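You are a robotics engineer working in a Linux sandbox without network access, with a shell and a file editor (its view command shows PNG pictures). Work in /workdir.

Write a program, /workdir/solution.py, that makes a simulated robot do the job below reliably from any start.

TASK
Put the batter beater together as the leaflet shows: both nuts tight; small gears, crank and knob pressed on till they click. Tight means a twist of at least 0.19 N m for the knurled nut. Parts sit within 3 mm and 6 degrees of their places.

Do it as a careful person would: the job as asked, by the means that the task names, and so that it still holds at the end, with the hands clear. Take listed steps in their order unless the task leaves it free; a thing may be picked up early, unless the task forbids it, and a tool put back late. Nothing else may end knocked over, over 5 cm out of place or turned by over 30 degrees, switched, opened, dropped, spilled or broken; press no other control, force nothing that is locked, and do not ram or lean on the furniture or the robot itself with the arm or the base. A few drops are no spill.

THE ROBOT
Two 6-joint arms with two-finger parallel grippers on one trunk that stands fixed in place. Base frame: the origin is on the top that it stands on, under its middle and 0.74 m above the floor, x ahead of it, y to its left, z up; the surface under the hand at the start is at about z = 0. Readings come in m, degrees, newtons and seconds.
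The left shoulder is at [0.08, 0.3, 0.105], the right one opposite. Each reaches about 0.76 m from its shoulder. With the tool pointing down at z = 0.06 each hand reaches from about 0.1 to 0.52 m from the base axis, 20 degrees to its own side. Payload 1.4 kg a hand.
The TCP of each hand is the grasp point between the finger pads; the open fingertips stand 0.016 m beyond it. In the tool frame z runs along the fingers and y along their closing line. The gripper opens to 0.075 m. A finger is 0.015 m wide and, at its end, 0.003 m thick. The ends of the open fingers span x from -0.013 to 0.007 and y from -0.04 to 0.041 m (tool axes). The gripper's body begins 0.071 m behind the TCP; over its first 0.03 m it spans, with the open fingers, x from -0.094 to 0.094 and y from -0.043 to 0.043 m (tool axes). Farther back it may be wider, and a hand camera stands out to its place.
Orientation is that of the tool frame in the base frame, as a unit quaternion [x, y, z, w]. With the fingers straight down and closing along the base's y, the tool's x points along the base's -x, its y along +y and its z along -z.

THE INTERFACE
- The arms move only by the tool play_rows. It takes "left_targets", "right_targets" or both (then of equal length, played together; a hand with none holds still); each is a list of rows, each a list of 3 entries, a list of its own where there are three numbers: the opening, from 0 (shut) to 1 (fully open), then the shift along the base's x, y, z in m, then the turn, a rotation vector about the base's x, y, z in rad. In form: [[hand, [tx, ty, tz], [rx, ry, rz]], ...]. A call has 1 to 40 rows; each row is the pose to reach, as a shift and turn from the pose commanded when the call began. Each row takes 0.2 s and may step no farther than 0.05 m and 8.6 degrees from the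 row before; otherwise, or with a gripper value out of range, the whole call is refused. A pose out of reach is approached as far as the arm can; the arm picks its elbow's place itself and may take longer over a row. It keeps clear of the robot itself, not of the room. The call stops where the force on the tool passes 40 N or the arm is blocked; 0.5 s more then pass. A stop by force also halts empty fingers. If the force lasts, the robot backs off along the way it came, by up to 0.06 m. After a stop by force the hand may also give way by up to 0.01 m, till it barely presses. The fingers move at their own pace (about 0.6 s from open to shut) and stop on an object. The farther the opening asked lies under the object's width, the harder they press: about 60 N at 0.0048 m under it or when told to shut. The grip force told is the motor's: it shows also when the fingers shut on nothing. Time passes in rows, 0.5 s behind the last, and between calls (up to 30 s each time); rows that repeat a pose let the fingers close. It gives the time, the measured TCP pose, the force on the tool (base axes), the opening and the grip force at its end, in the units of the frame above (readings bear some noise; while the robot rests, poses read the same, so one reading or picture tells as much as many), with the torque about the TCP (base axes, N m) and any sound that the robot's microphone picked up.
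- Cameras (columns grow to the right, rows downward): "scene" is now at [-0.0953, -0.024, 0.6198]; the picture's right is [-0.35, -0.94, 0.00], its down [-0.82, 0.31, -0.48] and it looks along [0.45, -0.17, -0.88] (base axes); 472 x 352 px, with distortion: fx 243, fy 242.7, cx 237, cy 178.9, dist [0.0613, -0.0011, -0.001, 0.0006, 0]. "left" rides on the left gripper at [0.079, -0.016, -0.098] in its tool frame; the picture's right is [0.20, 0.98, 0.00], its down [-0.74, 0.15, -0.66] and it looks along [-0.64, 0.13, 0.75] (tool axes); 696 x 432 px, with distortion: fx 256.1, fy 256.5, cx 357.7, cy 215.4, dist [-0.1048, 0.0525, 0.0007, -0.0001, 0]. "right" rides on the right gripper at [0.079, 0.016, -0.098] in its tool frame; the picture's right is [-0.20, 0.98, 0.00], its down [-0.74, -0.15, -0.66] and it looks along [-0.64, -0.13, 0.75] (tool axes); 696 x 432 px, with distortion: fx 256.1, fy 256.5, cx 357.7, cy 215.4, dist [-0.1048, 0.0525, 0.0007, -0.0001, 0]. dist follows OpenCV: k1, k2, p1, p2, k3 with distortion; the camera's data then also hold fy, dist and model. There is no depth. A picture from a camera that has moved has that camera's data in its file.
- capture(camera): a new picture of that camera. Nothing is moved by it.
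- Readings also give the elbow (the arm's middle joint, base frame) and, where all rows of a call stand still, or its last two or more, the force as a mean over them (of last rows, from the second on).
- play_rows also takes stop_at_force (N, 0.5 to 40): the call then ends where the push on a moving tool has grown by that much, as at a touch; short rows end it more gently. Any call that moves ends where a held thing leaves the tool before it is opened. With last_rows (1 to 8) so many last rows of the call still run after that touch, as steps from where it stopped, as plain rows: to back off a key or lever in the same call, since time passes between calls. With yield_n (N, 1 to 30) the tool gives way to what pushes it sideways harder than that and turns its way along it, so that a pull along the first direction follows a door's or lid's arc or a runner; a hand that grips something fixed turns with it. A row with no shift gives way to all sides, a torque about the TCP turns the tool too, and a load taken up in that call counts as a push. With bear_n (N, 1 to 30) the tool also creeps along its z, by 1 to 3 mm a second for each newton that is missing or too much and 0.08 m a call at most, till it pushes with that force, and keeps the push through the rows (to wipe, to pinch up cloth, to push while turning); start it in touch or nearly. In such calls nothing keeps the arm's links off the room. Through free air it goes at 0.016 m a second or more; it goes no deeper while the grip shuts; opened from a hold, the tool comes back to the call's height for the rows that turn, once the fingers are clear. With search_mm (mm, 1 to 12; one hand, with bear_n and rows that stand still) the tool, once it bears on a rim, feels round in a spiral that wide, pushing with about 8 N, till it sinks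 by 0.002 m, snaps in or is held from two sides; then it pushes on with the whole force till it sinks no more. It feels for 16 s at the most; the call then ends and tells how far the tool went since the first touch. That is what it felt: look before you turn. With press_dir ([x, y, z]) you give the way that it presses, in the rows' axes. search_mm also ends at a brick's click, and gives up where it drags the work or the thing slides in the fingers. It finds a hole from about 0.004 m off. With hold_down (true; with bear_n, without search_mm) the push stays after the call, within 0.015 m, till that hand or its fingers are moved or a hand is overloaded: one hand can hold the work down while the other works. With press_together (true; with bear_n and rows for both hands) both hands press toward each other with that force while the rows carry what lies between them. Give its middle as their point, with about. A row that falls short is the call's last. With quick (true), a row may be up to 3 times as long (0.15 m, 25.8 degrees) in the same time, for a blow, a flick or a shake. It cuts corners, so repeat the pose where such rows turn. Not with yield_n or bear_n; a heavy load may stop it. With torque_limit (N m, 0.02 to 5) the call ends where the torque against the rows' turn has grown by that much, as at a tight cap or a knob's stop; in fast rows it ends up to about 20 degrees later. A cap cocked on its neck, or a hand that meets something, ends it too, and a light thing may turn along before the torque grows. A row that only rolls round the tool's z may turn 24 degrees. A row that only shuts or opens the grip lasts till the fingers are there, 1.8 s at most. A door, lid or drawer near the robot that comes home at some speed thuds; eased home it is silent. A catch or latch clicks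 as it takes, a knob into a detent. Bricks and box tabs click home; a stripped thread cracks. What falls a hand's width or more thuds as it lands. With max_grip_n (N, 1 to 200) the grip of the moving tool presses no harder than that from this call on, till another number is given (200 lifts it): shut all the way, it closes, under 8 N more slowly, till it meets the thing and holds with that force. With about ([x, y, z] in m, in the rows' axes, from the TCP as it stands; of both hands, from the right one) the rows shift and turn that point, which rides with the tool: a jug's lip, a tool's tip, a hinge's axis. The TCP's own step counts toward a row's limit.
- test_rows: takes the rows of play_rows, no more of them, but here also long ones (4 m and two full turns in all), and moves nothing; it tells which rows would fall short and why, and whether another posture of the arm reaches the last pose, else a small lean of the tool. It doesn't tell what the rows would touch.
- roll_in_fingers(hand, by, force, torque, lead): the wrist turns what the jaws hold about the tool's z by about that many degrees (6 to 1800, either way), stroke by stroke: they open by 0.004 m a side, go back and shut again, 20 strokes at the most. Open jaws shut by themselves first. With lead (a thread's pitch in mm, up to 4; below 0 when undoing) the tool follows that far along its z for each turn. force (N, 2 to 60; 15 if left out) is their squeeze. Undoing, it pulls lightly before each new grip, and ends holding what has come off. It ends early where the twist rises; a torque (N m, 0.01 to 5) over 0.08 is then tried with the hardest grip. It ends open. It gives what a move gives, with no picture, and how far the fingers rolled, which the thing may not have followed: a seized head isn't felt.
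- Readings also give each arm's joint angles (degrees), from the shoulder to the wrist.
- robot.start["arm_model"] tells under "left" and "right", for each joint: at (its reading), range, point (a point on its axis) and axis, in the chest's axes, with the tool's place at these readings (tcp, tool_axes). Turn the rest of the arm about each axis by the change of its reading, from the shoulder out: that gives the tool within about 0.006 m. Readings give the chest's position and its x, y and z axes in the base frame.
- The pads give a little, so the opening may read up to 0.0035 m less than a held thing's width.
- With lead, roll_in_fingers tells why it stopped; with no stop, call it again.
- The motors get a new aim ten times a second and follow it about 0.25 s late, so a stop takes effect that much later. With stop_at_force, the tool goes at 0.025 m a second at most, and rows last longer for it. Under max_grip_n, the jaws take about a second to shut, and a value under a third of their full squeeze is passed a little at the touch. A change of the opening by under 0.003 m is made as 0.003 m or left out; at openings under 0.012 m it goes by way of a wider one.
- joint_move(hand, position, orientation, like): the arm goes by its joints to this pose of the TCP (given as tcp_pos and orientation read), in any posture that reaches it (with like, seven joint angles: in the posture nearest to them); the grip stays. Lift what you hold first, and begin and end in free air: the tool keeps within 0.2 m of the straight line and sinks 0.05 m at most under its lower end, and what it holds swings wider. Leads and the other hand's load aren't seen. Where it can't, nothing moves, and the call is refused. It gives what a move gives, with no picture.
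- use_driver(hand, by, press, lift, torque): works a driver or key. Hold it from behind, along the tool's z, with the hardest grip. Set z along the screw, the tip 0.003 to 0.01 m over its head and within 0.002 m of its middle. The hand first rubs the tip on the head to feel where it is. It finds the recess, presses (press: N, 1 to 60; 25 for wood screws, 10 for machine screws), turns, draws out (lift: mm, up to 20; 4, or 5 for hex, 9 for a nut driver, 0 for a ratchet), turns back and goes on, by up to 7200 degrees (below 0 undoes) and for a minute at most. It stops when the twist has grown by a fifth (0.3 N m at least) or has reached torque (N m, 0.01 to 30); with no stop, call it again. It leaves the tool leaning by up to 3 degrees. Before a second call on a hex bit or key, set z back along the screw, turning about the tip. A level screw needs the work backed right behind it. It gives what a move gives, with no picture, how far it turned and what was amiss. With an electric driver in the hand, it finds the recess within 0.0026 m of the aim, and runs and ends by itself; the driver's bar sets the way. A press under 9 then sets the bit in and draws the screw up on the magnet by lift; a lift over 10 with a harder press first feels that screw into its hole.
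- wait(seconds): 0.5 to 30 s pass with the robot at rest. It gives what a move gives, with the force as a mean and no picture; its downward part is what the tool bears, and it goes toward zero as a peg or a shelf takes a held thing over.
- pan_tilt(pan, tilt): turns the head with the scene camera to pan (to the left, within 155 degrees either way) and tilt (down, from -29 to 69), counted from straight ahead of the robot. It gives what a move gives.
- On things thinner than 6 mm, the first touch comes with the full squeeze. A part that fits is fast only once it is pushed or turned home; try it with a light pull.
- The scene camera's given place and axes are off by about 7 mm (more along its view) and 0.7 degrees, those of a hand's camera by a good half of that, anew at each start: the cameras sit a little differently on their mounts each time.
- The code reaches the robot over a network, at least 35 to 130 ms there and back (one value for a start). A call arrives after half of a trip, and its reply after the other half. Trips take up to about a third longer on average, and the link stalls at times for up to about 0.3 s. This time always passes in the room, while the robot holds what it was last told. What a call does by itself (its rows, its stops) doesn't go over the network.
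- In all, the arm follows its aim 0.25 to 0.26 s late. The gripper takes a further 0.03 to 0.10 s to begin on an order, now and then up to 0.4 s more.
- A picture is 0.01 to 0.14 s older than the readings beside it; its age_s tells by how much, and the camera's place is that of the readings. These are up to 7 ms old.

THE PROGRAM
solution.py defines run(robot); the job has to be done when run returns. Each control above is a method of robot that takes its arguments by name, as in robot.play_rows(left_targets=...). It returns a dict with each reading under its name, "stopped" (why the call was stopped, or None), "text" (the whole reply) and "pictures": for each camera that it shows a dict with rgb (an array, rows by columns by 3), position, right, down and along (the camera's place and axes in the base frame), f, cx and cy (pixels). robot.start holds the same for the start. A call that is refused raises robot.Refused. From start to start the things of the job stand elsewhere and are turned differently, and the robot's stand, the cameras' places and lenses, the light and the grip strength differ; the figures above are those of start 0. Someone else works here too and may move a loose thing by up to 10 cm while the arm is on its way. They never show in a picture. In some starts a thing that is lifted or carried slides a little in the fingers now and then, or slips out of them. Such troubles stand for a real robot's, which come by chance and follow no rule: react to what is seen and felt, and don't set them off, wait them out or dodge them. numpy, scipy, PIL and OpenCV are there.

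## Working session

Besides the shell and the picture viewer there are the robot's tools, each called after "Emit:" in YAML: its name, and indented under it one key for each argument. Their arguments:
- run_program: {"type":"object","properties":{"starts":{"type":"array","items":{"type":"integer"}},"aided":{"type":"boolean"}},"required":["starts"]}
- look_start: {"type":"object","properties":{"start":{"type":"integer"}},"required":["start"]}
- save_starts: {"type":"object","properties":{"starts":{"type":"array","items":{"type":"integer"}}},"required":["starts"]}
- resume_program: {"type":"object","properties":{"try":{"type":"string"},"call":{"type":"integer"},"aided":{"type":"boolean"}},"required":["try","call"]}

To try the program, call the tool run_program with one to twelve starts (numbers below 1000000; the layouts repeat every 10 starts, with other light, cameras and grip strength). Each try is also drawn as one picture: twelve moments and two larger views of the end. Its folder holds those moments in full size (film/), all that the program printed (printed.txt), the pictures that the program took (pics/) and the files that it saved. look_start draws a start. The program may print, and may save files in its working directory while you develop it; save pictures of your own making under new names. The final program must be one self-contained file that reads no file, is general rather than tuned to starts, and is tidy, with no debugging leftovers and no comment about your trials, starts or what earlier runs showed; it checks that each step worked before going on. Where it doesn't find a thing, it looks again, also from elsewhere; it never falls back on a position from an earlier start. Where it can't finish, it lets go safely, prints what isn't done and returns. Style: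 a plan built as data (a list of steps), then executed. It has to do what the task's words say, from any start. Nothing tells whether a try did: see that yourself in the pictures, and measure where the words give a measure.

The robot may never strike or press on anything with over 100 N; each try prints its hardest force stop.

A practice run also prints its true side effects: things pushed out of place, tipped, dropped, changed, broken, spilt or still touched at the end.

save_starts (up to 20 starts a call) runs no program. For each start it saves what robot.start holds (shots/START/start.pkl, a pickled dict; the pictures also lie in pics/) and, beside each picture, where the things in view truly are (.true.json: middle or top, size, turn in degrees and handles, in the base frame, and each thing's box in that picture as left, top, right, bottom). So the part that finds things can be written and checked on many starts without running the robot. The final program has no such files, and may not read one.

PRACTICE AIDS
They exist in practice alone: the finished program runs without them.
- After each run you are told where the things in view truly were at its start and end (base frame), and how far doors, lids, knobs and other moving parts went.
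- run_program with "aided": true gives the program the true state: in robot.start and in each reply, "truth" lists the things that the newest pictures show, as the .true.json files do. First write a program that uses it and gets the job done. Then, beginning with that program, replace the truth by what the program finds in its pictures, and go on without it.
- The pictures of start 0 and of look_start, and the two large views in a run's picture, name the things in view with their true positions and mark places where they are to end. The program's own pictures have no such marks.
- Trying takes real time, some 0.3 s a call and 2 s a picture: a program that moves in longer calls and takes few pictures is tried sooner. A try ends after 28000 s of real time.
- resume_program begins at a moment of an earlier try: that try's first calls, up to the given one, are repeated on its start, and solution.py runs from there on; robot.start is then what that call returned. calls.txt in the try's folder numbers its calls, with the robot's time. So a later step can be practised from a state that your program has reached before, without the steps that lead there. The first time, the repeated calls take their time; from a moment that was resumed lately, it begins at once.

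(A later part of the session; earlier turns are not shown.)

```bash
cd /workdir; ls src dev; wc -l src/*
```

```text
dev:
an10.py
an11.py
an12.py
an13.py
an4.py
an9.py
anchor.py
ba.py
base0.py
build.sh
busy.py
cal8.py
cam0.py
clut.py
col.py
cover.py
det1.py
det2.py
det3.py
ex1.py
ex10.py
ex11.py
ex12.py
ex13.py
ex2.py
ex3.py
ex4.py
ex5.py
ex6.py
ex7.py
ex8.py
ex9.py
families.py
fitfinger.py
fitk.py
fitk2.py
fitk3.py
fitk4.py
fitshape.py
gauge.py
harness.py
kin.py
lg.sh
lib.py
mk.sh
mont.py
plan1.py
plan2.py
prep0.py
selfc.py
sfm.py
show.py
showfit.py
st.py
sv.py
sv2.py
zoom.py

src:
a_geometry.py
b1_solids.py
b2_shapes.py
c_kinematics.py
d_vision.py
e_calibration.py
f_robot.py
g_room.py
h_finding.py
i_planning.py
j_looking.py
k_job.py
l_plan.py
    92 src/a_geometry.py
   230 src/b1_solids.py
    77 src/b2_shapes.py
   144 src/c_kinematics.py
   249 src/d_vision.py
   139 src/e_calibration.py
   208 src/f_robot.py
   173 src/g_room.py
   222 src/h_finding.py
   188 src/i_planning.py
    69 src/j_looking.py
   313 src/k_job.py
    32 src/l_plan.py
  2136 total
```

```bash
cd /workdir; cat src/k_job.py
```

```text
# ---------------------------------------------------------------- doing the job

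PARKED = (-60, -35, 105, 75, 0, 0)
SURVEY = ((45, 31, 60, 80, 57, -108), (72, -40, 129, 83, 54, -99), (41, 6, 77, 76, 2, -107), (-51, -18, 97, 74, 20, -81),
          (61, 3, 66, 83, -5, 95), (4, -22, 126, 17, -59, 107), (-50, 35, 55, 66, -51, 108), (-28, 14, 78, 85, -60, 76),
          (-62, 0, 100, 71, -48, 101), (-67, -23, 106, 84, -19, 111))
FEELING = [np.array([(0, 0, -6), (0, 0, -8)] + [(x, y, -7) for x, y in offsets]) * MM
           for offsets in ([], [(3, 0), (-3, 0), (0, 3), (0, -3)], [(4, 4), (-4, -4), (-4, 4), (4, -4)])]
THREAD, PITCH, TIGHT = 7 * MM, 1 * MM, 0.6


class Lost(Trouble):
    """A thing is not where it was thought to be."""

    def __init__(self, thing):
        super().__init__(f"the {thing.kind} is not where it was")
        self.thing = thing


class Job:
    """Carries out the steps of a plan."""

    def __init__(self, robot):
        self.rig = Rig(robot)
        self.room = Room(self.rig)
        self.built = {}

    # ---- moving

    def go(self, arm, *goals):
        """Takes an arm to the first of some joint vectors to which there is a way."""
        space = self.room.space(arm)
        for space.apart, goal in itertools.product(ARMS_APART * np.arange(1, 4), goals):
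            path = space.way(goal)
            if path is not None and arm.follows(path):
                return arm.move(path)
        raise Trouble(f"the {arm.hand} arm finds no way")

    def park(self, arm):
        if np.abs(arm.q - arm.mirrored(PARKED)).max() > 5 * DEG:
            self.go(arm, arm.mirrored(PARKED))

    # ---- finding things

    def survey(self):
        """Looks round with all cameras, calibrates the arms and finds the things."""
        rig, room, pictures = self.rig, self.room, []
        for arm in rig.arms.values():
            arm.move([arm.q - 28 * DEG * SHOULDER])
        for arm in rig.arms.values():
            self.park(arm)
        for arm in rig.arms.values():
            for degrees in SURVEY:
                path = room.space(arm).way(arm.mirrored(degrees))
                if path is not None:
                    arm.move(path)
                    pictures.append(rig.capture(arm.hand))
            self.park(arm)
        for pan, tilt in ((-28, 58), (28, 58), (0, 55)):
            rig.call("pan_tilt", pan=pan, tilt=tilt)
            pictures.append(rig.capture("scene"))
        room.level, room.far_side = 0, 0.72
        calibration = Calibration(rig.chains, pictures)
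        calibration.by_landmarks()
        Search(room, pictures).find(["stand"])
        if room.lacks("stand"):
            raise Trouble("the stand was not found")
        self.built["stand"] = room.first("stand")
        calibration.level_by(self.built["stand"])
        for kinds in (LARGE, SMALL, SMALL):
            if any(map(room.lacks, kinds)):
                Search(room, pictures).find(kinds)
                calibration.by_things(room.things)
        room.clutter = Search(room, pictures).clutter(calibration.landmarks.points([picture.pose for picture in pictures]))

    def watch(self, arm, step):
        """Brings the other arm's camera to where it sees a held part meet its pins."""
        watcher, thing, seat = self.rig.other(arm), arm.load, self.seat(step)
        ring = carry(turns(2, np.arange(8) * np.pi / 4), 0.009 * X)
        tips = carry(shift(step.travel * Z) @ seat, step.holes)
        points = (tips[:, None, None] + ring[:, None] + np.array([-0.009, 0.004])[:, None] * Z).reshape(-1, 3)
        held = carry(arm.tool @ thing.grip, thing.shape.sparse)
        solids = [moved_solids(other.shape.solids, other.pose) for other in self.built.values()]
        solids += [moved_solids(gripper(arm.gap).solids, arm.tool), moved_solids(thing.shape.solids, arm.tool @ thing.grip)]
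        space = self.room.space(watcher, besides=held)
        sweep = arm.chain.reach(np.array([shift(rise * Z) @ seat @ inv(thing.grip) for rise in (0, step.travel + 0.03)]))
        space.robot = np.vstack([space.robot] + [bulk(arm, q) for q in sweep if slack(q) > 0])
        near = 0.09 + 0.6 * np.ptp(tips, axis=0).max()
        views = viewpoints(space, points, np.concatenate(solids), [(arm.tool @ arm.chain.mount)[:3, 3]], (near, near + 0.14))
        self.go(watcher, *views[:6])

    def seat(self, step):
        return self.built[step.on].pose @ step.seat

    def glance(self, focus):
        """Both hands' pictures of the beater as far as it is built."""
        glance = Glance(self.rig, [self.rig.capture(hand) for hand in HANDS], focus)
        glance.add_built(list(self.built.values()))
        return glance

    def sight(self, arm, step):
        """Looks at a held part and its pins; gives its seat as the arm has to take it."""
        thing = arm.load
        glance = self.glance(carry(arm.tool @ thing.grip, step.holes))
        glance.add_held(arm, 1.5)
        if glance.locate(thing) < 0.2:
            raise Lost(thing)
        thing.grip = inv(arm.tool) @ glance.where(thing, arm)
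        for other in self.built.values():
            other.pose = glance.where(other)
        return glance.where(self.built[step.on], arm) @ step.seat

    # ---- handling parts

    def take(self, arm, thing, grasp):
        """Goes over a thing, looks at it and shuts the fingers on it."""
        space = self.room.space(arm, [thing], alone=True)
        q = arm.chain.solve(thing.pose @ grasp.pose)[None]
        gaps = grasp.span + np.array([14, 11, 8, 6]) * MM
        spare = np.array([space.margins(q, gap)[1, 0] for gap in gaps])
        arm.set_gap(min(gaps[spare >= min(spare[-1], 4 * MM) - 0.5 * MM][0], WIDEST))
        self.go(arm, arm.chain.reach(shift(ABOVE * Z) @ thing.pose @ grasp.pose))
        glance = Glance(self.rig, [self.rig.capture(arm.hand)], carry(thing.pose @ grasp.pose, [grasp.touch]))
        glance.add_lying(thing, 3 * MM)
        if glance.locate(thing) < 0.55:
            raise Lost(thing)
        thing.pose, pose = glance.where(thing), glance.where(thing, arm)
        arm.line(shift(1.5 * HOVER * Z) @ pose @ grasp.pose)
        arm.poise(pose @ grasp.pose, grasp.touch[None], 1.2 * MM)
        arm.dip(grasp.touch, carry(pose @ grasp.pose, grasp.touch)[2], 3)
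        arm.set_gap(0)
        grip = inv(arm.tool) @ pose
        if not -4 * MM < arm.gap - grasp.width < 2.5 * MM:
            arm.set_gap(grasp.span + 8 * MM)
            arm.line(shift(ABOVE * Z) @ arm.tool)
            raise Lost(thing)
        thing.grip = shift((grasp.touch - carry(grip @ grasp.pose, grasp.touch)) * Y) @ grip
        arm.load, arm.grasp, arm.bias = thing, grasp, np.zeros(6)

    def lift(self, arm):
        """Lifts what an arm has taken, and looks how it lies in the fingers."""
        thing = arm.load
        arm.line(shift(ABOVE * Z) @ arm.tool)
        glance = Glance(self.rig, [self.rig.capture(arm.hand)], carry(arm.tool, [arm.grasp.touch]))
        glance.add_held(arm, 2)
        if glance.locate(thing) < 0.2:
            raise Lost(thing)
        thing.grip = inv(arm.tool) @ glance.where(thing, arm)

    def let_go(self, arm):
        """Takes the strain off an arm, opens its fingers and lifts it clear."""
        thing = arm.load
        arm.push(arm.grasp.touch, -2 * Z)
        arm.load, arm.bias, thing.grip, thing.pose = None, np.zeros(6), None, arm.tool @ thing.grip
        arm.set_gap(max(arm.grasp.span, arm.gap) + 9 * MM)
        arm.line(shift(ABOVE * Z) @ arm.tool)

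    def put_down(self, arm, pose):
        thing = arm.load
        self.go(arm, arm.chain.reach(shift(ABOVE * Z) @ pose @ inv(thing.grip)))
        arm.line(shift(4 * MM * Z) @ pose @ inv(thing.grip))
        arm.line(shift(-2.5 * MM * Z) @ pose @ inv(thing.grip), 2 * MM)
        self.let_go(arm)
        thing.pose = pose

    def fetch(self, step):
        """Takes up the part for a step in a grasp that suits its seat, putting it down in between if need be."""
        things = [thing for thing in self.room.things if thing.kind == step.kind and thing.base is None]
        for _ in range(4):
            way, thing = min(((plan_carry(self.room, thing, self.seat(step), step.travel, step.fastening), thing)
                              for thing in things), key=lambda option: option[0].cost)
            if np.isinf(way.cost):
                break
            self.park(self.rig.other(way.arm))
            thing.pose, things = thing.pose @ way.relabel, [thing]
            self.take(way.arm, thing, way.grasp)
            self.lift(way.arm)
            if way.last:
                return way.arm
            self.put_down(way.arm, way.end)
        raise Trouble(f"there is no way to take the {step.kind} to its place")

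    # ---- putting parts on

    def height(self, arm, step, seat):
        """How far a held part's holes are above where they belong."""
        return np.max((carry(arm.tool @ arm.load.grip, step.holes) - carry(seat, step.holes))[:, 2])

    def astray(self, arm, step, seat):
        """How far a held part's holes are beside the lines of their pins."""
        return np.linalg.norm((carry(arm.tool @ arm.load.grip, step.holes) - carry(seat, step.holes))[:, :2], axis=1).max()

    def thread(self, arm, step):
        """Brings a held part's holes onto the tips of their pins; gives its seat as the arm has to take it."""
        thing, middle = arm.load, step.holes.mean(axis=0)
        over = shift((step.travel + 1.5 * HOVER) * Z)
        self.go(arm, arm.chain.reach(over @ self.seat(step) @ inv(thing.grip), carry(thing.grip, middle)))
        self.watch(arm, step)
        for feeling in FEELING:
            for look in range(3):
                seat = self.sight(arm, step)
                pose, holes = shift((step.travel - 1 * MM) * Z) @ seat @ inv(thing.grip), carry(thing.grip, step.holes)
                if look and arm.miss(pose, holes) < 1.3 * MM:
                    break
                arm.poise(pose, holes, 0.9 * MM)
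            pivot = carry(thing.grip, middle)
            arm.dip(pivot, carry(seat, middle)[2] + step.travel - 8 * MM)
            for offset in feeling:
                if self.height(arm, step, seat) < step.travel - step.bite:
                    break
                arm.rub(shift(offset) @ pose, pivot)
            if self.height(arm, step, seat) < step.travel - step.bite and self.astray(arm, step, seat) < 4.5 * MM:
                return seat
            arm.line(over @ seat @ inv(thing.grip), pivot=pivot)
        raise Trouble(f"the {step.name} does not go onto its pins")

    def lower(self, arm, step, seat):
        """Slides a held part down its pins till it rests, and rubs it on where it catches."""
        grip, catches = arm.load.grip, 0
        pivot, height = carry(grip, step.holes.mean(axis=0)), self.height(arm, step, seat)
        while height > 2.5 * MM:
            aim = max(height - 22 * MM, -5 * MM)
            arm.line(shift(aim * Z) @ seat @ inv(grip), 5 * MM, pivot)
            height = self.height(arm, step, seat)
            while height > aim + 7.5 * MM:
                if catches == 6:
                    return
                catches += 1
                depth = (5 if step.twist else 3 + 2.5 * catches) * MM
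                arm.rub(shift((height - depth) * Z) @ seat @ inv(grip), pivot, step.twist * (-1) ** catches)
                height, before = self.height(arm, step, seat), height
                if height < before - 2.5 * MM:
                    break

    def press(self, arm, step, seat):
        """Presses a held part down harder and harder till it clicks."""
        hole = carry(arm.load.grip, step.holes[0])
        for force in np.linspace(6, FIRMEST, 7):
            arm.push(hole, -force * Z)
            if "snap" in self.rig.heard or "click" in self.rig.heard:
                return
        raise Trouble(f"the {step.name} does not click")

    def stroke(self, arm, seat):
        """The angles through which an arm can turn what it holds clockwise on a seat."""
        angles, space = np.arange(0, 211, 7.5) * DEG, self.room.space(arm)
        poses = seat @ turns(2, -angles) @ arm.grasp.pose
        free = np.min([space.clearance(arm.chain.solve(shift(rise * Z) @ poses)) for rise in (0, THREAD)], axis=0) > 0
        return angles[:max(np.argmin(np.r_[free[4:], False]) + 4, 5)]

    def nut_height(self, arm, step, thing, height):
        """Looks at a nut on its post; gives its seat as the arm has to take it, and how far it is above that."""
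        base = self.built[step.on]
        glance = Glance(self.rig, [self.rig.capture(arm.hand)], carry(self.seat(step), step.holes))
        glance.add_built(list(self.built.values()))
        glance.add(thing, glance.frames[base] + [step.seat @ shift(height * Z)], np.eye(4), [0.4 * MM, 0.4 * MM, 1.5 * MM, DEG, DEG, 0])
        if glance.locate(thing) < 0.3:
            raise Lost(thing)
        return glance.where(base, arm) @ step.seat, (inv(glance.where(base) @ step.seat) @ glance.where(thing))[2, 3]

    def screw(self, arm, step, seat):
        """Runs a nut down stroke by stroke, with a grip so light that it would slip before it did harm, and tightens it."""
        thing, grasp, height, snug = arm.load, arm.grasp, THREAD, False
        arm.line(shift((THREAD - 1 * MM) * Z) @ seat @ inv(thing.grip), 5 * MM, grasp.touch)
        self.park(self.rig.other(arm))
        angles = self.stroke(arm, seat)
        for _ in range(int(3 * THREAD / PITCH * 2 * np.pi / angles[-1])):
            arm.set_gap(grasp.span + 11 * MM)
            path = arm.chain.reach(shift(height * Z) @ seat @ turns(2, -angles) @ grasp.pose, grasp.touch)
            arm.move(path[np.abs(path - arm.q).sum(axis=1).argmin()::-2], quick=True)
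            seat, height = self.nut_height(arm, step, thing, height)
            poses = shift(height * Z) @ seat @ turns(2, -angles) @ grasp.pose
            arm.line(poses[0], pivot=grasp.touch)
            if snug and height < 2 * MM:
                return self.tighten(arm, step)
            arm.set_gap(0, max_grip_n=15)
            poses[:, 2, 3] -= np.minimum(angles / (30 * DEG), 1) * 2 * MM
            try:
                arm.move(arm.chain.reach(poses[1:], grasp.touch), torque_limit=0.15)
                snug = arm.twist > 0.2
            except Stopped:
                snug = True
            height = max(height - PITCH * angles[-1] / (2 * np.pi), 0)
        raise Trouble(f"the {step.name} does not run down")

    def tighten(self, arm, step):
        arm.set_gap(0, max_grip_n=200)
        for _ in range(12):
            before = arm.tool
            arm.push(arm.grasp.touch, np.zeros(3), -TIGHT * Z)
            if rotation_of(before @ inv(arm.tool))[2] < 0.4 * DEG:
                return
        raise Trouble(f"the {step.name} does not get tight")

    def check(self, step, thing):
        """Looks at a part that was put on; gives how far it is above its seat."""
        base = self.built[step.on]
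        glance = self.glance(carry(self.seat(step), step.holes))
        glance.add(thing, glance.frames[base] + [step.seat], np.eye(4), [1.5 * MM, 1.5 * MM, 3 * MM] + [1.5 * DEG] * 3)
        glance.locate(thing)
        thing.base, thing.seat, thing.pose = base, step.seat, glance.where(thing)
        self.built[step.name] = thing
        return inv(glance.where(base) @ step.seat) @ thing.pose

    def attempt(self, step):
        arm = self.fetch(step)
        thing, self.rig.heard = arm.load, ""
        seat = self.thread(arm, step)
        {None: self.lower, "press": self.press, "screw": self.screw}[step.fastening](arm, step, seat)
        self.let_go(arm)
        self.check(step, thing)
```

```bash
cd /workdir; cat src/f_robot.py src/l_plan.py src/j_looking.py
```

```text
# ---------------------------------------------------------------- driving the robot

WIDEST = 0.075
HOVER = 9 * MM
SHOULDER = np.eye(6)[1]
SHAKING = np.outer(np.linspace(1, 0, 15) * (-1) ** np.arange(15), [0.8, -1.6, 1.4, -1.6, 1.5, 1.2]) * DEG
RUBBING = SHAKING * [1.5, 0.7, 0.8, 1.15, 1.15, 1.15]


class Stopped(Trouble):
    """A move ended early on a force or a torque."""


class Arm:
    """One arm: where its motors are, where they were told to go, and what it holds."""

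    def __init__(self, rig, hand):
        self.rig, self.hand, self.chain = rig, hand, Chain(hand)
        self.load = self.grasp = None
        self.opening, self.bias = 1.0, np.zeros(6)
        self.read(rig.robot.start)
        self.aim = self.motors
        self.lens = Picture(hand, rig.robot.start["pictures"][hand])
        self.camera_drift = carry(self.lens.pose, inv(self.chain.read_mount)[:3, 3]) - rig.robot.start[hand + "_tcp_pos"]

    def read(self, reply):
        self.motors = self.chain.motors(reply[self.hand + "_joint angles"], reply[self.hand + "_tcp_pos"])
        self.gap, self.twist = reply[self.hand + "_finger_gap"], reply[self.hand + "_moment"][2]

    @property
    def q(self):
        """The motors' angles less what the gears give under their push."""
        lag = self.aim - self.motors
        return self.motors - BACKLASH * np.tanh(lag / (0.2 * DEG)) - SAG * STIFFNESS * lag

    @property
    def tool(self):
        return self.chain.tool(self.q)

    def mirrored(self, degrees):
        """This arm's joint vector for one that is given for the right arm."""
        return np.array(degrees) * DEG * np.where([1, 0, 0, 0, 1, 1], -self.chain.side, 1)

    def strain(self, q, point, force, torque=(0, 0, 0)):
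        """How far the motors must be aimed beyond q to exert a force at a point of the tool's frame, and a torque."""
        frames = self.chain.frames(q)
        return jacobian(frames, carry(frames[6], point)).T @ np.r_[force, torque] / STIFFNESS

    def droop(self, q):
        """How far the joints hang behind their aim from the load, apart from friction."""
        if not self.load:
            return self.bias
        return self.bias + self.strain(q, carry(self.load.grip, self.load.shape.middle), PARTS[self.load.kind].weight * Z)

    def rows_through(self, path, pace=1):
        """Joint vectors along a path, close enough together to be rows."""
        aims = [self.aim]
        for end in path:
            start = aims[-1]
            poses = self.chain.read_pose(np.linspace(start, end, 9))
            steps = np.linalg.norm(np.diff(poses[:, :3, 3], axis=0), axis=1) / 0.047
            swings = np.linalg.norm(rotation_of(inv(poses[:-1]) @ poses[1:]), axis=1) / (8.2 * DEG)
            count = 8 * max(steps.max(), swings.max(), np.abs(end - start).max() / (80 * DEG)) / pace
            aims += list(np.linspace(start, end, 2 + int(count))[1:])
        return aims[1:]

    def targets(self, aims):
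        """The robot's rows for some joint vectors, as the argument that names this hand."""
        start, rows, swing = self.chain.read_pose(self.aim), [], np.zeros(3)
        for pose in self.chain.read_pose(np.array(aims)):
            short = rotation_of(pose @ inv(start))
            swing = min(short, short - 2 * np.pi * unit(short), key=lambda vector: np.linalg.norm(vector - swing))
            rows.append([self.opening, (pose[:3, 3] - start[:3, 3]).tolist(), swing.tolist()])
        return {self.hand + "_targets": rows}

    def follows(self, path):
        """Whether the robot, which keeps its arms well apart, would go along a path."""
        aims = self.rows_through(path)
        return "short" not in self.rig.call("test_rows", **self.targets(aims[::-1 - len(aims) // 40][::-1]))["text"]

    def play(self, path, **options):
        """Aims the motors at one joint vector after another."""
        aims = self.rows_through(path, 2 if options.get("quick") else 1)
        while aims:
            swings = rotation_of(self.chain.read_pose(np.array(aims[:40])) @ inv(self.chain.read_pose(self.aim)))
            count = np.argmax(np.r_[np.linalg.norm(swings, axis=1) > 160 * DEG, True])
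            some, aims = aims[:count], aims[count:]
            reply = self.rig.call("play_rows", **self.targets(some), **options)
            if reply["stopped"]:
                self.aim = self.motors
                raise Stopped(f"the {self.hand} arm was stopped: {reply['stopped']}")
            if "out of reach" in reply["text"]:
                self.aim = self.motors + self.droop(self.motors) + FRICTION * np.sign(some[-1] - self.motors)
                raise Trouble(f"the {self.hand} arm fell short")
            self.aim = some[-1]

    def move(self, path, **options):
        """Takes the joints through a path, leading each by its friction."""
        aims, last = [], self.q
        lead = np.clip(self.aim - last - self.droop(last), -FRICTION, FRICTION)
        for q in path:
            sense = np.sign(q - last) * (np.abs(q - last) > 0.02 * DEG)
            lead, last = np.where(sense == 0, lead, sense * FRICTION), q
            aims.append(q + lead + self.droop(q))
        self.play(aims, **options)

    def line(self, pose, stride=0.012, pivot=(0, 0, 0)):
        """Moves the tool straight to a pose, by about a stride in each row."""
        start = self.tool
        step, swing = pose[:3, 3] - start[:3, 3], rotation_of(inv(start) @ pose)
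        count = 1 + int((np.linalg.norm(step) + 0.1 * np.linalg.norm(swing)) / stride)
        path = self.chain.reach(np.array([shift(share * step) @ start @ turn(share * swing)
                                          for share in np.arange(1, count + 1) / count]), pivot)
        if (slack(path) < 0).any():
            raise Trouble(f"the {self.hand} arm cannot go straight to where it is needed")
        self.move(path)

    def lowered(self, q, point, height):
        """The joint vector in which the shoulder alone has brought a point of the tool's frame to a height."""
        for _ in range(2):
            frames = self.chain.frames(q)
            here = carry(frames[6], point)
            q = q + SHOULDER * (height - here[2]) / jacobian(frames, here)[2, 1]
        return q

    def miss(self, pose, points):
        """How far beside their places in a pose some points of the tool's frame would come down."""
        places = carry(pose, points)
        q = self.lowered(self.q, points.mean(axis=0), places[:, 2].mean())
        return np.linalg.norm((carry(self.chain.tool(q), points) - places) * [1, 1, 0.3], axis=1).max()

    def poise(self, pose, points, tolerance):
        """Hovers so that the shoulder alone can bring the tool down to a pose.

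        A fading shake frees the joints of their friction, so that they stay put while the shoulder moves.
        """
        middle = points.mean(axis=0)
        q = self.lowered(self.chain.reach(pose, middle), middle, carry(pose, middle)[2] + HOVER)
        if slack(q) < 0:
            raise Trouble(f"the {self.hand} arm cannot reach where it is needed")
        for gain in (0.6, 0.4, 0.3):
            self.play(q + self.droop(q) + SHAKING)
            self.bias = self.bias + gain * np.clip(q - self.q, -1 * DEG, 1 * DEG)
            if self.miss(pose, points) < tolerance:
                break

    def dip(self, point, height, tries=1):
        """Lowers a point of the tool's frame to a height by the shoulder alone."""
        q = self.lowered(self.q, point, height)
        aim = self.aim + SHOULDER * (q + FRICTION + self.droop(q) - self.aim)
        for _ in range(tries):
            self.play([aim + share * (self.aim - aim) for share in (0.6, 0.35, 0.17, 0.06, 0)])
            if carry(self.tool, point)[2] < height + 1.2 * MM:
                break
            aim = self.aim + 0.8 * (self.lowered(self.q, point, height) - self.q)

    def rub(self, pose, pivot, twist=0.0):
        """Shakes the tool about a pose beyond what it bears on, twisting to and fro round an upright through a point."""
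        place = carry(pose, pivot)
        swings = turns(2, twist * np.sin(np.linspace(0, 2 * np.pi, len(RUBBING))))
        q = self.chain.reach(shift(place) @ swings @ shift(-place) @ pose, pivot)
        if (slack(q) < -1.5 * DEG).any():
            raise Trouble(f"the {self.hand} arm has no room to feel for a fit")
        self.play(q + self.droop(q[-1]) + RUBBING)

    def push(self, point, force, torque=(0, 0, 0)):
        """Bears with a force and a torque on what holds a point of the tool's frame."""
        self.play(np.linspace(self.aim, self.q + self.droop(self.q) + self.strain(self.q, point, force, torque), 5)[1:])

    def set_gap(self, gap, **options):
        self.opening = float(np.clip(gap / WIDEST, 0, 1))
        self.play([self.aim] * 2, **options)


class Rig:
    """The robot with its two arms and its cameras."""

    def __init__(self, robot):
        self.robot, self.heard = robot, ""
        self.arms = {hand: Arm(self, hand) for hand in HANDS}
        self.chains = {hand: arm.chain for hand, arm in self.arms.items()}

    def call(self, control, **arguments):
        try:
            reply = getattr(self.robot, control)(**arguments)
        except self.robot.Refused as refusal:
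            raise Trouble(f"the robot refused {control}: {refusal}") from refusal
        self.heard += reply["text"]
        for arm in self.arms.values():
            if arm.hand + "_tcp_pos" in reply:
                arm.read(reply)
        return reply

    def other(self, arm):
        return next(other for other in self.arms.values() if other is not arm)

    def capture(self, camera):
        picture = Picture(camera, self.call("capture", camera=camera)["pictures"][camera])
        if camera in HANDS:
            arm = self.arms[camera]
            arm.motors = joint_angles(arm.chain.read_base, shift(-arm.camera_drift) @ picture.pose @ inv(arm.chain.read_mount))
            picture.pose = arm.tool @ arm.chain.mount
        picture.joints = {hand: arm.q for hand, arm in self.arms.items()}
        picture.gaps = {hand: arm.gap for hand, arm in self.arms.items()}
        picture.blockers = robot_solids(self.chains, picture)
        return picture


# ---------------------------------------------------------------- the plan

class Step:
    """One part to put on, in mm: what carries it, where its seat is on that, and how far it slides along its pins.

    holes are the points of the part that meet the pins' tips first.
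    """

    def __init__(self, name, kind, on, at, travel, holes=((0, 0, 0),), fastening=None, bite=4, twist=0, bearing=0):
        self.name, self.kind, self.on, self.fastening = name, kind, on, fastening
        self.seat, self.holes = shift(np.array(at) * MM) @ turns(2, bearing * DEG), np.array(holes) * MM
        self.travel, self.bite, self.twist = travel * MM, bite * MM, twist * DEG


PLAN = [
    Step("pot", "pot", "stand", (0, 0, 15.8), 80.8, [(*at, 67.7) for at in POSTS]),
    Step("first beater", "beater", "pot", (*SHAFTS[0], 4), 55),
    Step("second beater", "beater", "pot", (*SHAFTS[1], 4), 55),
    Step("bridge", "bridge", "stand", (0, 0, 111.7), 52.6, [(*at, 0) for at in POSTS]),
    Step("first small gear", "small gear", "first beater", (0, 0, 100.5), 13.2, fastening="press"),
    Step("second small gear", "small gear", "second beater", (0, 0, 100.5), 13.2, fastening="press"),
    Step("drive gear", "drive gear", "bridge", (0, 0, 8), 14.5, bite=3, twist=20),
    Step("first sleeve", "sleeve", "stand", (*POSTS[0], 119.7), 44.6),
    Step("second sleeve", "sleeve", "stand", (*POSTS[1], 119.7), 44.6),
    Step("cover", "cover", "stand", (0, 0, 140.5), 23.8, [(*at, 0) for at in POSTS]),
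    Step("first nut", "nut", "stand", (*POSTS[0], 147.9), 16.4, fastening="screw"),
    Step("second nut", "nut", "stand", (*POSTS[1], 147.9), 16.4, fastening="screw"),
    Step("crank", "crank", "drive gear", (0, 0, 35.8), 9.2, fastening="press", bite=3, bearing=8),
    Step("knob", "knob", "crank", (*CRANK_PIN, 11.1), 18.7, fastening="press"),
]


# ---------------------------------------------------------------- looking closely

class Glance(Fit):
    """Fresh pictures from the hands' cameras, fitted to a few things of which the place is about known."""

    def __init__(self, rig, pictures, focus):
        super().__init__()
        self.rig, self.focus = rig, cKDTree(focus)
        self.tools, self.unknowns, self.frames, self.numbers = {}, {}, {}, {}
        for picture in pictures:
            chain, first = rig.chains[picture.camera], len(self.x)
            errors = [[self.loose(3 * play, joint)] for joint, play in enumerate(PLAY)]
            tool = arm_frame(chain, picture.joints[picture.camera], errors) + [self.loose([0.7 * MM] * 3 + [0.1 * DEG] * 3)]
            self.tools[picture.camera], self.unknowns[picture] = tool, np.arange(first, len(self.x))
            self.view(picture, tool + [chain.mount])

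    def attention(self, points):
        return 0.15 + 1 / (1 + (self.focus.query(points)[0] / 0.035) ** 2)

    def add(self, thing, frame, about, spread):
        """Adds a thing whose frame may move by some spreads about a pose in it."""
        factor = self.loose(spread)
        self.frames[thing], self.unknowns[thing] = frame + [about, factor, inv(about)], factor[1]
        self.numbers[thing] = self.thing(thing.shape, self.frames[thing])

    def add_built(self, built):
        """Adds the beater as far as it is built, and sets each picture right by it."""
        stand = built[0]
        self.add(stand, [stand.pose], np.eye(4), [1.5 * MM, 1.5 * MM, 0.3 * MM, 0.1 * DEG, 0.1 * DEG, 0.7 * DEG])
        for thing in built[1:]:
            tilt = min(0.6 * MM / thing.shape.radius, 1.2 * DEG)
            swing = 0 if thing.shape.is_round else 4 * DEG if thing.kind == "crank" else tilt
            self.add(thing, self.frames[thing.base] + [thing.seat], np.eye(4), [0.4 * MM] * 3 + [tilt, tilt, swing])
        views, rng = self.views, np.random.default_rng(0)
        for view in views:
            self.views = [view]
            self.seek([self.numbers[thing] for thing in built], self.unknowns[view[0]], rng, width=1.5)
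        self.views = views
        self.refine(None, (3,))

    def add_held(self, arm, doubt):
        """Adds what an arm holds; it can slide and turn mainly between the fingers' faces."""
        thing, grasp = arm.load, arm.grasp
        swing = doubt * min(1 * MM / thing.shape.radius + 0.7 * DEG, 1.6 * DEG)
        self.add(thing, self.tools[arm.hand] + [thing.grip], inv(thing.grip) @ shift(grasp.touch),
                 [doubt * MM, 0.4 * MM, doubt * MM, swing / 2, swing, swing / 2])

    def add_lying(self, thing, doubt):
        """Adds a thing that lies about where it was seen before."""
        lever = max(thing.shape.radius, 0.015)
        swing = 0 if thing.shape.is_round and abs(thing.pose[2, 2]) > 0.99 else doubt / lever
        self.add(thing, [thing.pose], inv(thing.pose) @ shift(thing.middle), [doubt, doubt, 0.5 * MM] + [0.5 * MM / lever] * 2 + [swing])

    def locate(self, thing):
        """Fits everything, this thing with a wider search; tells how clearly it shows, with 1 as usual."""
        self.seek([self.numbers[thing]], self.unknowns[thing], np.random.default_rng(0))
        self.refine(None, (3, 2, 1.5))
        return self.clearness(thing)

    def clearness(self, thing):
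        support, mass = self.support(self.numbers[thing])
        return support * mass / (mass + 8) / LOOKS[thing.kind].outline

    def where(self, thing, arm=None):
        """A thing's pose; with an arm, as that arm has to take it in order to meet the thing."""
        pose = self.pose(self.frames[thing])
        return pose if arm is None else arm.tool @ inv(self.pose(self.tools[arm.hand])) @ pose
```

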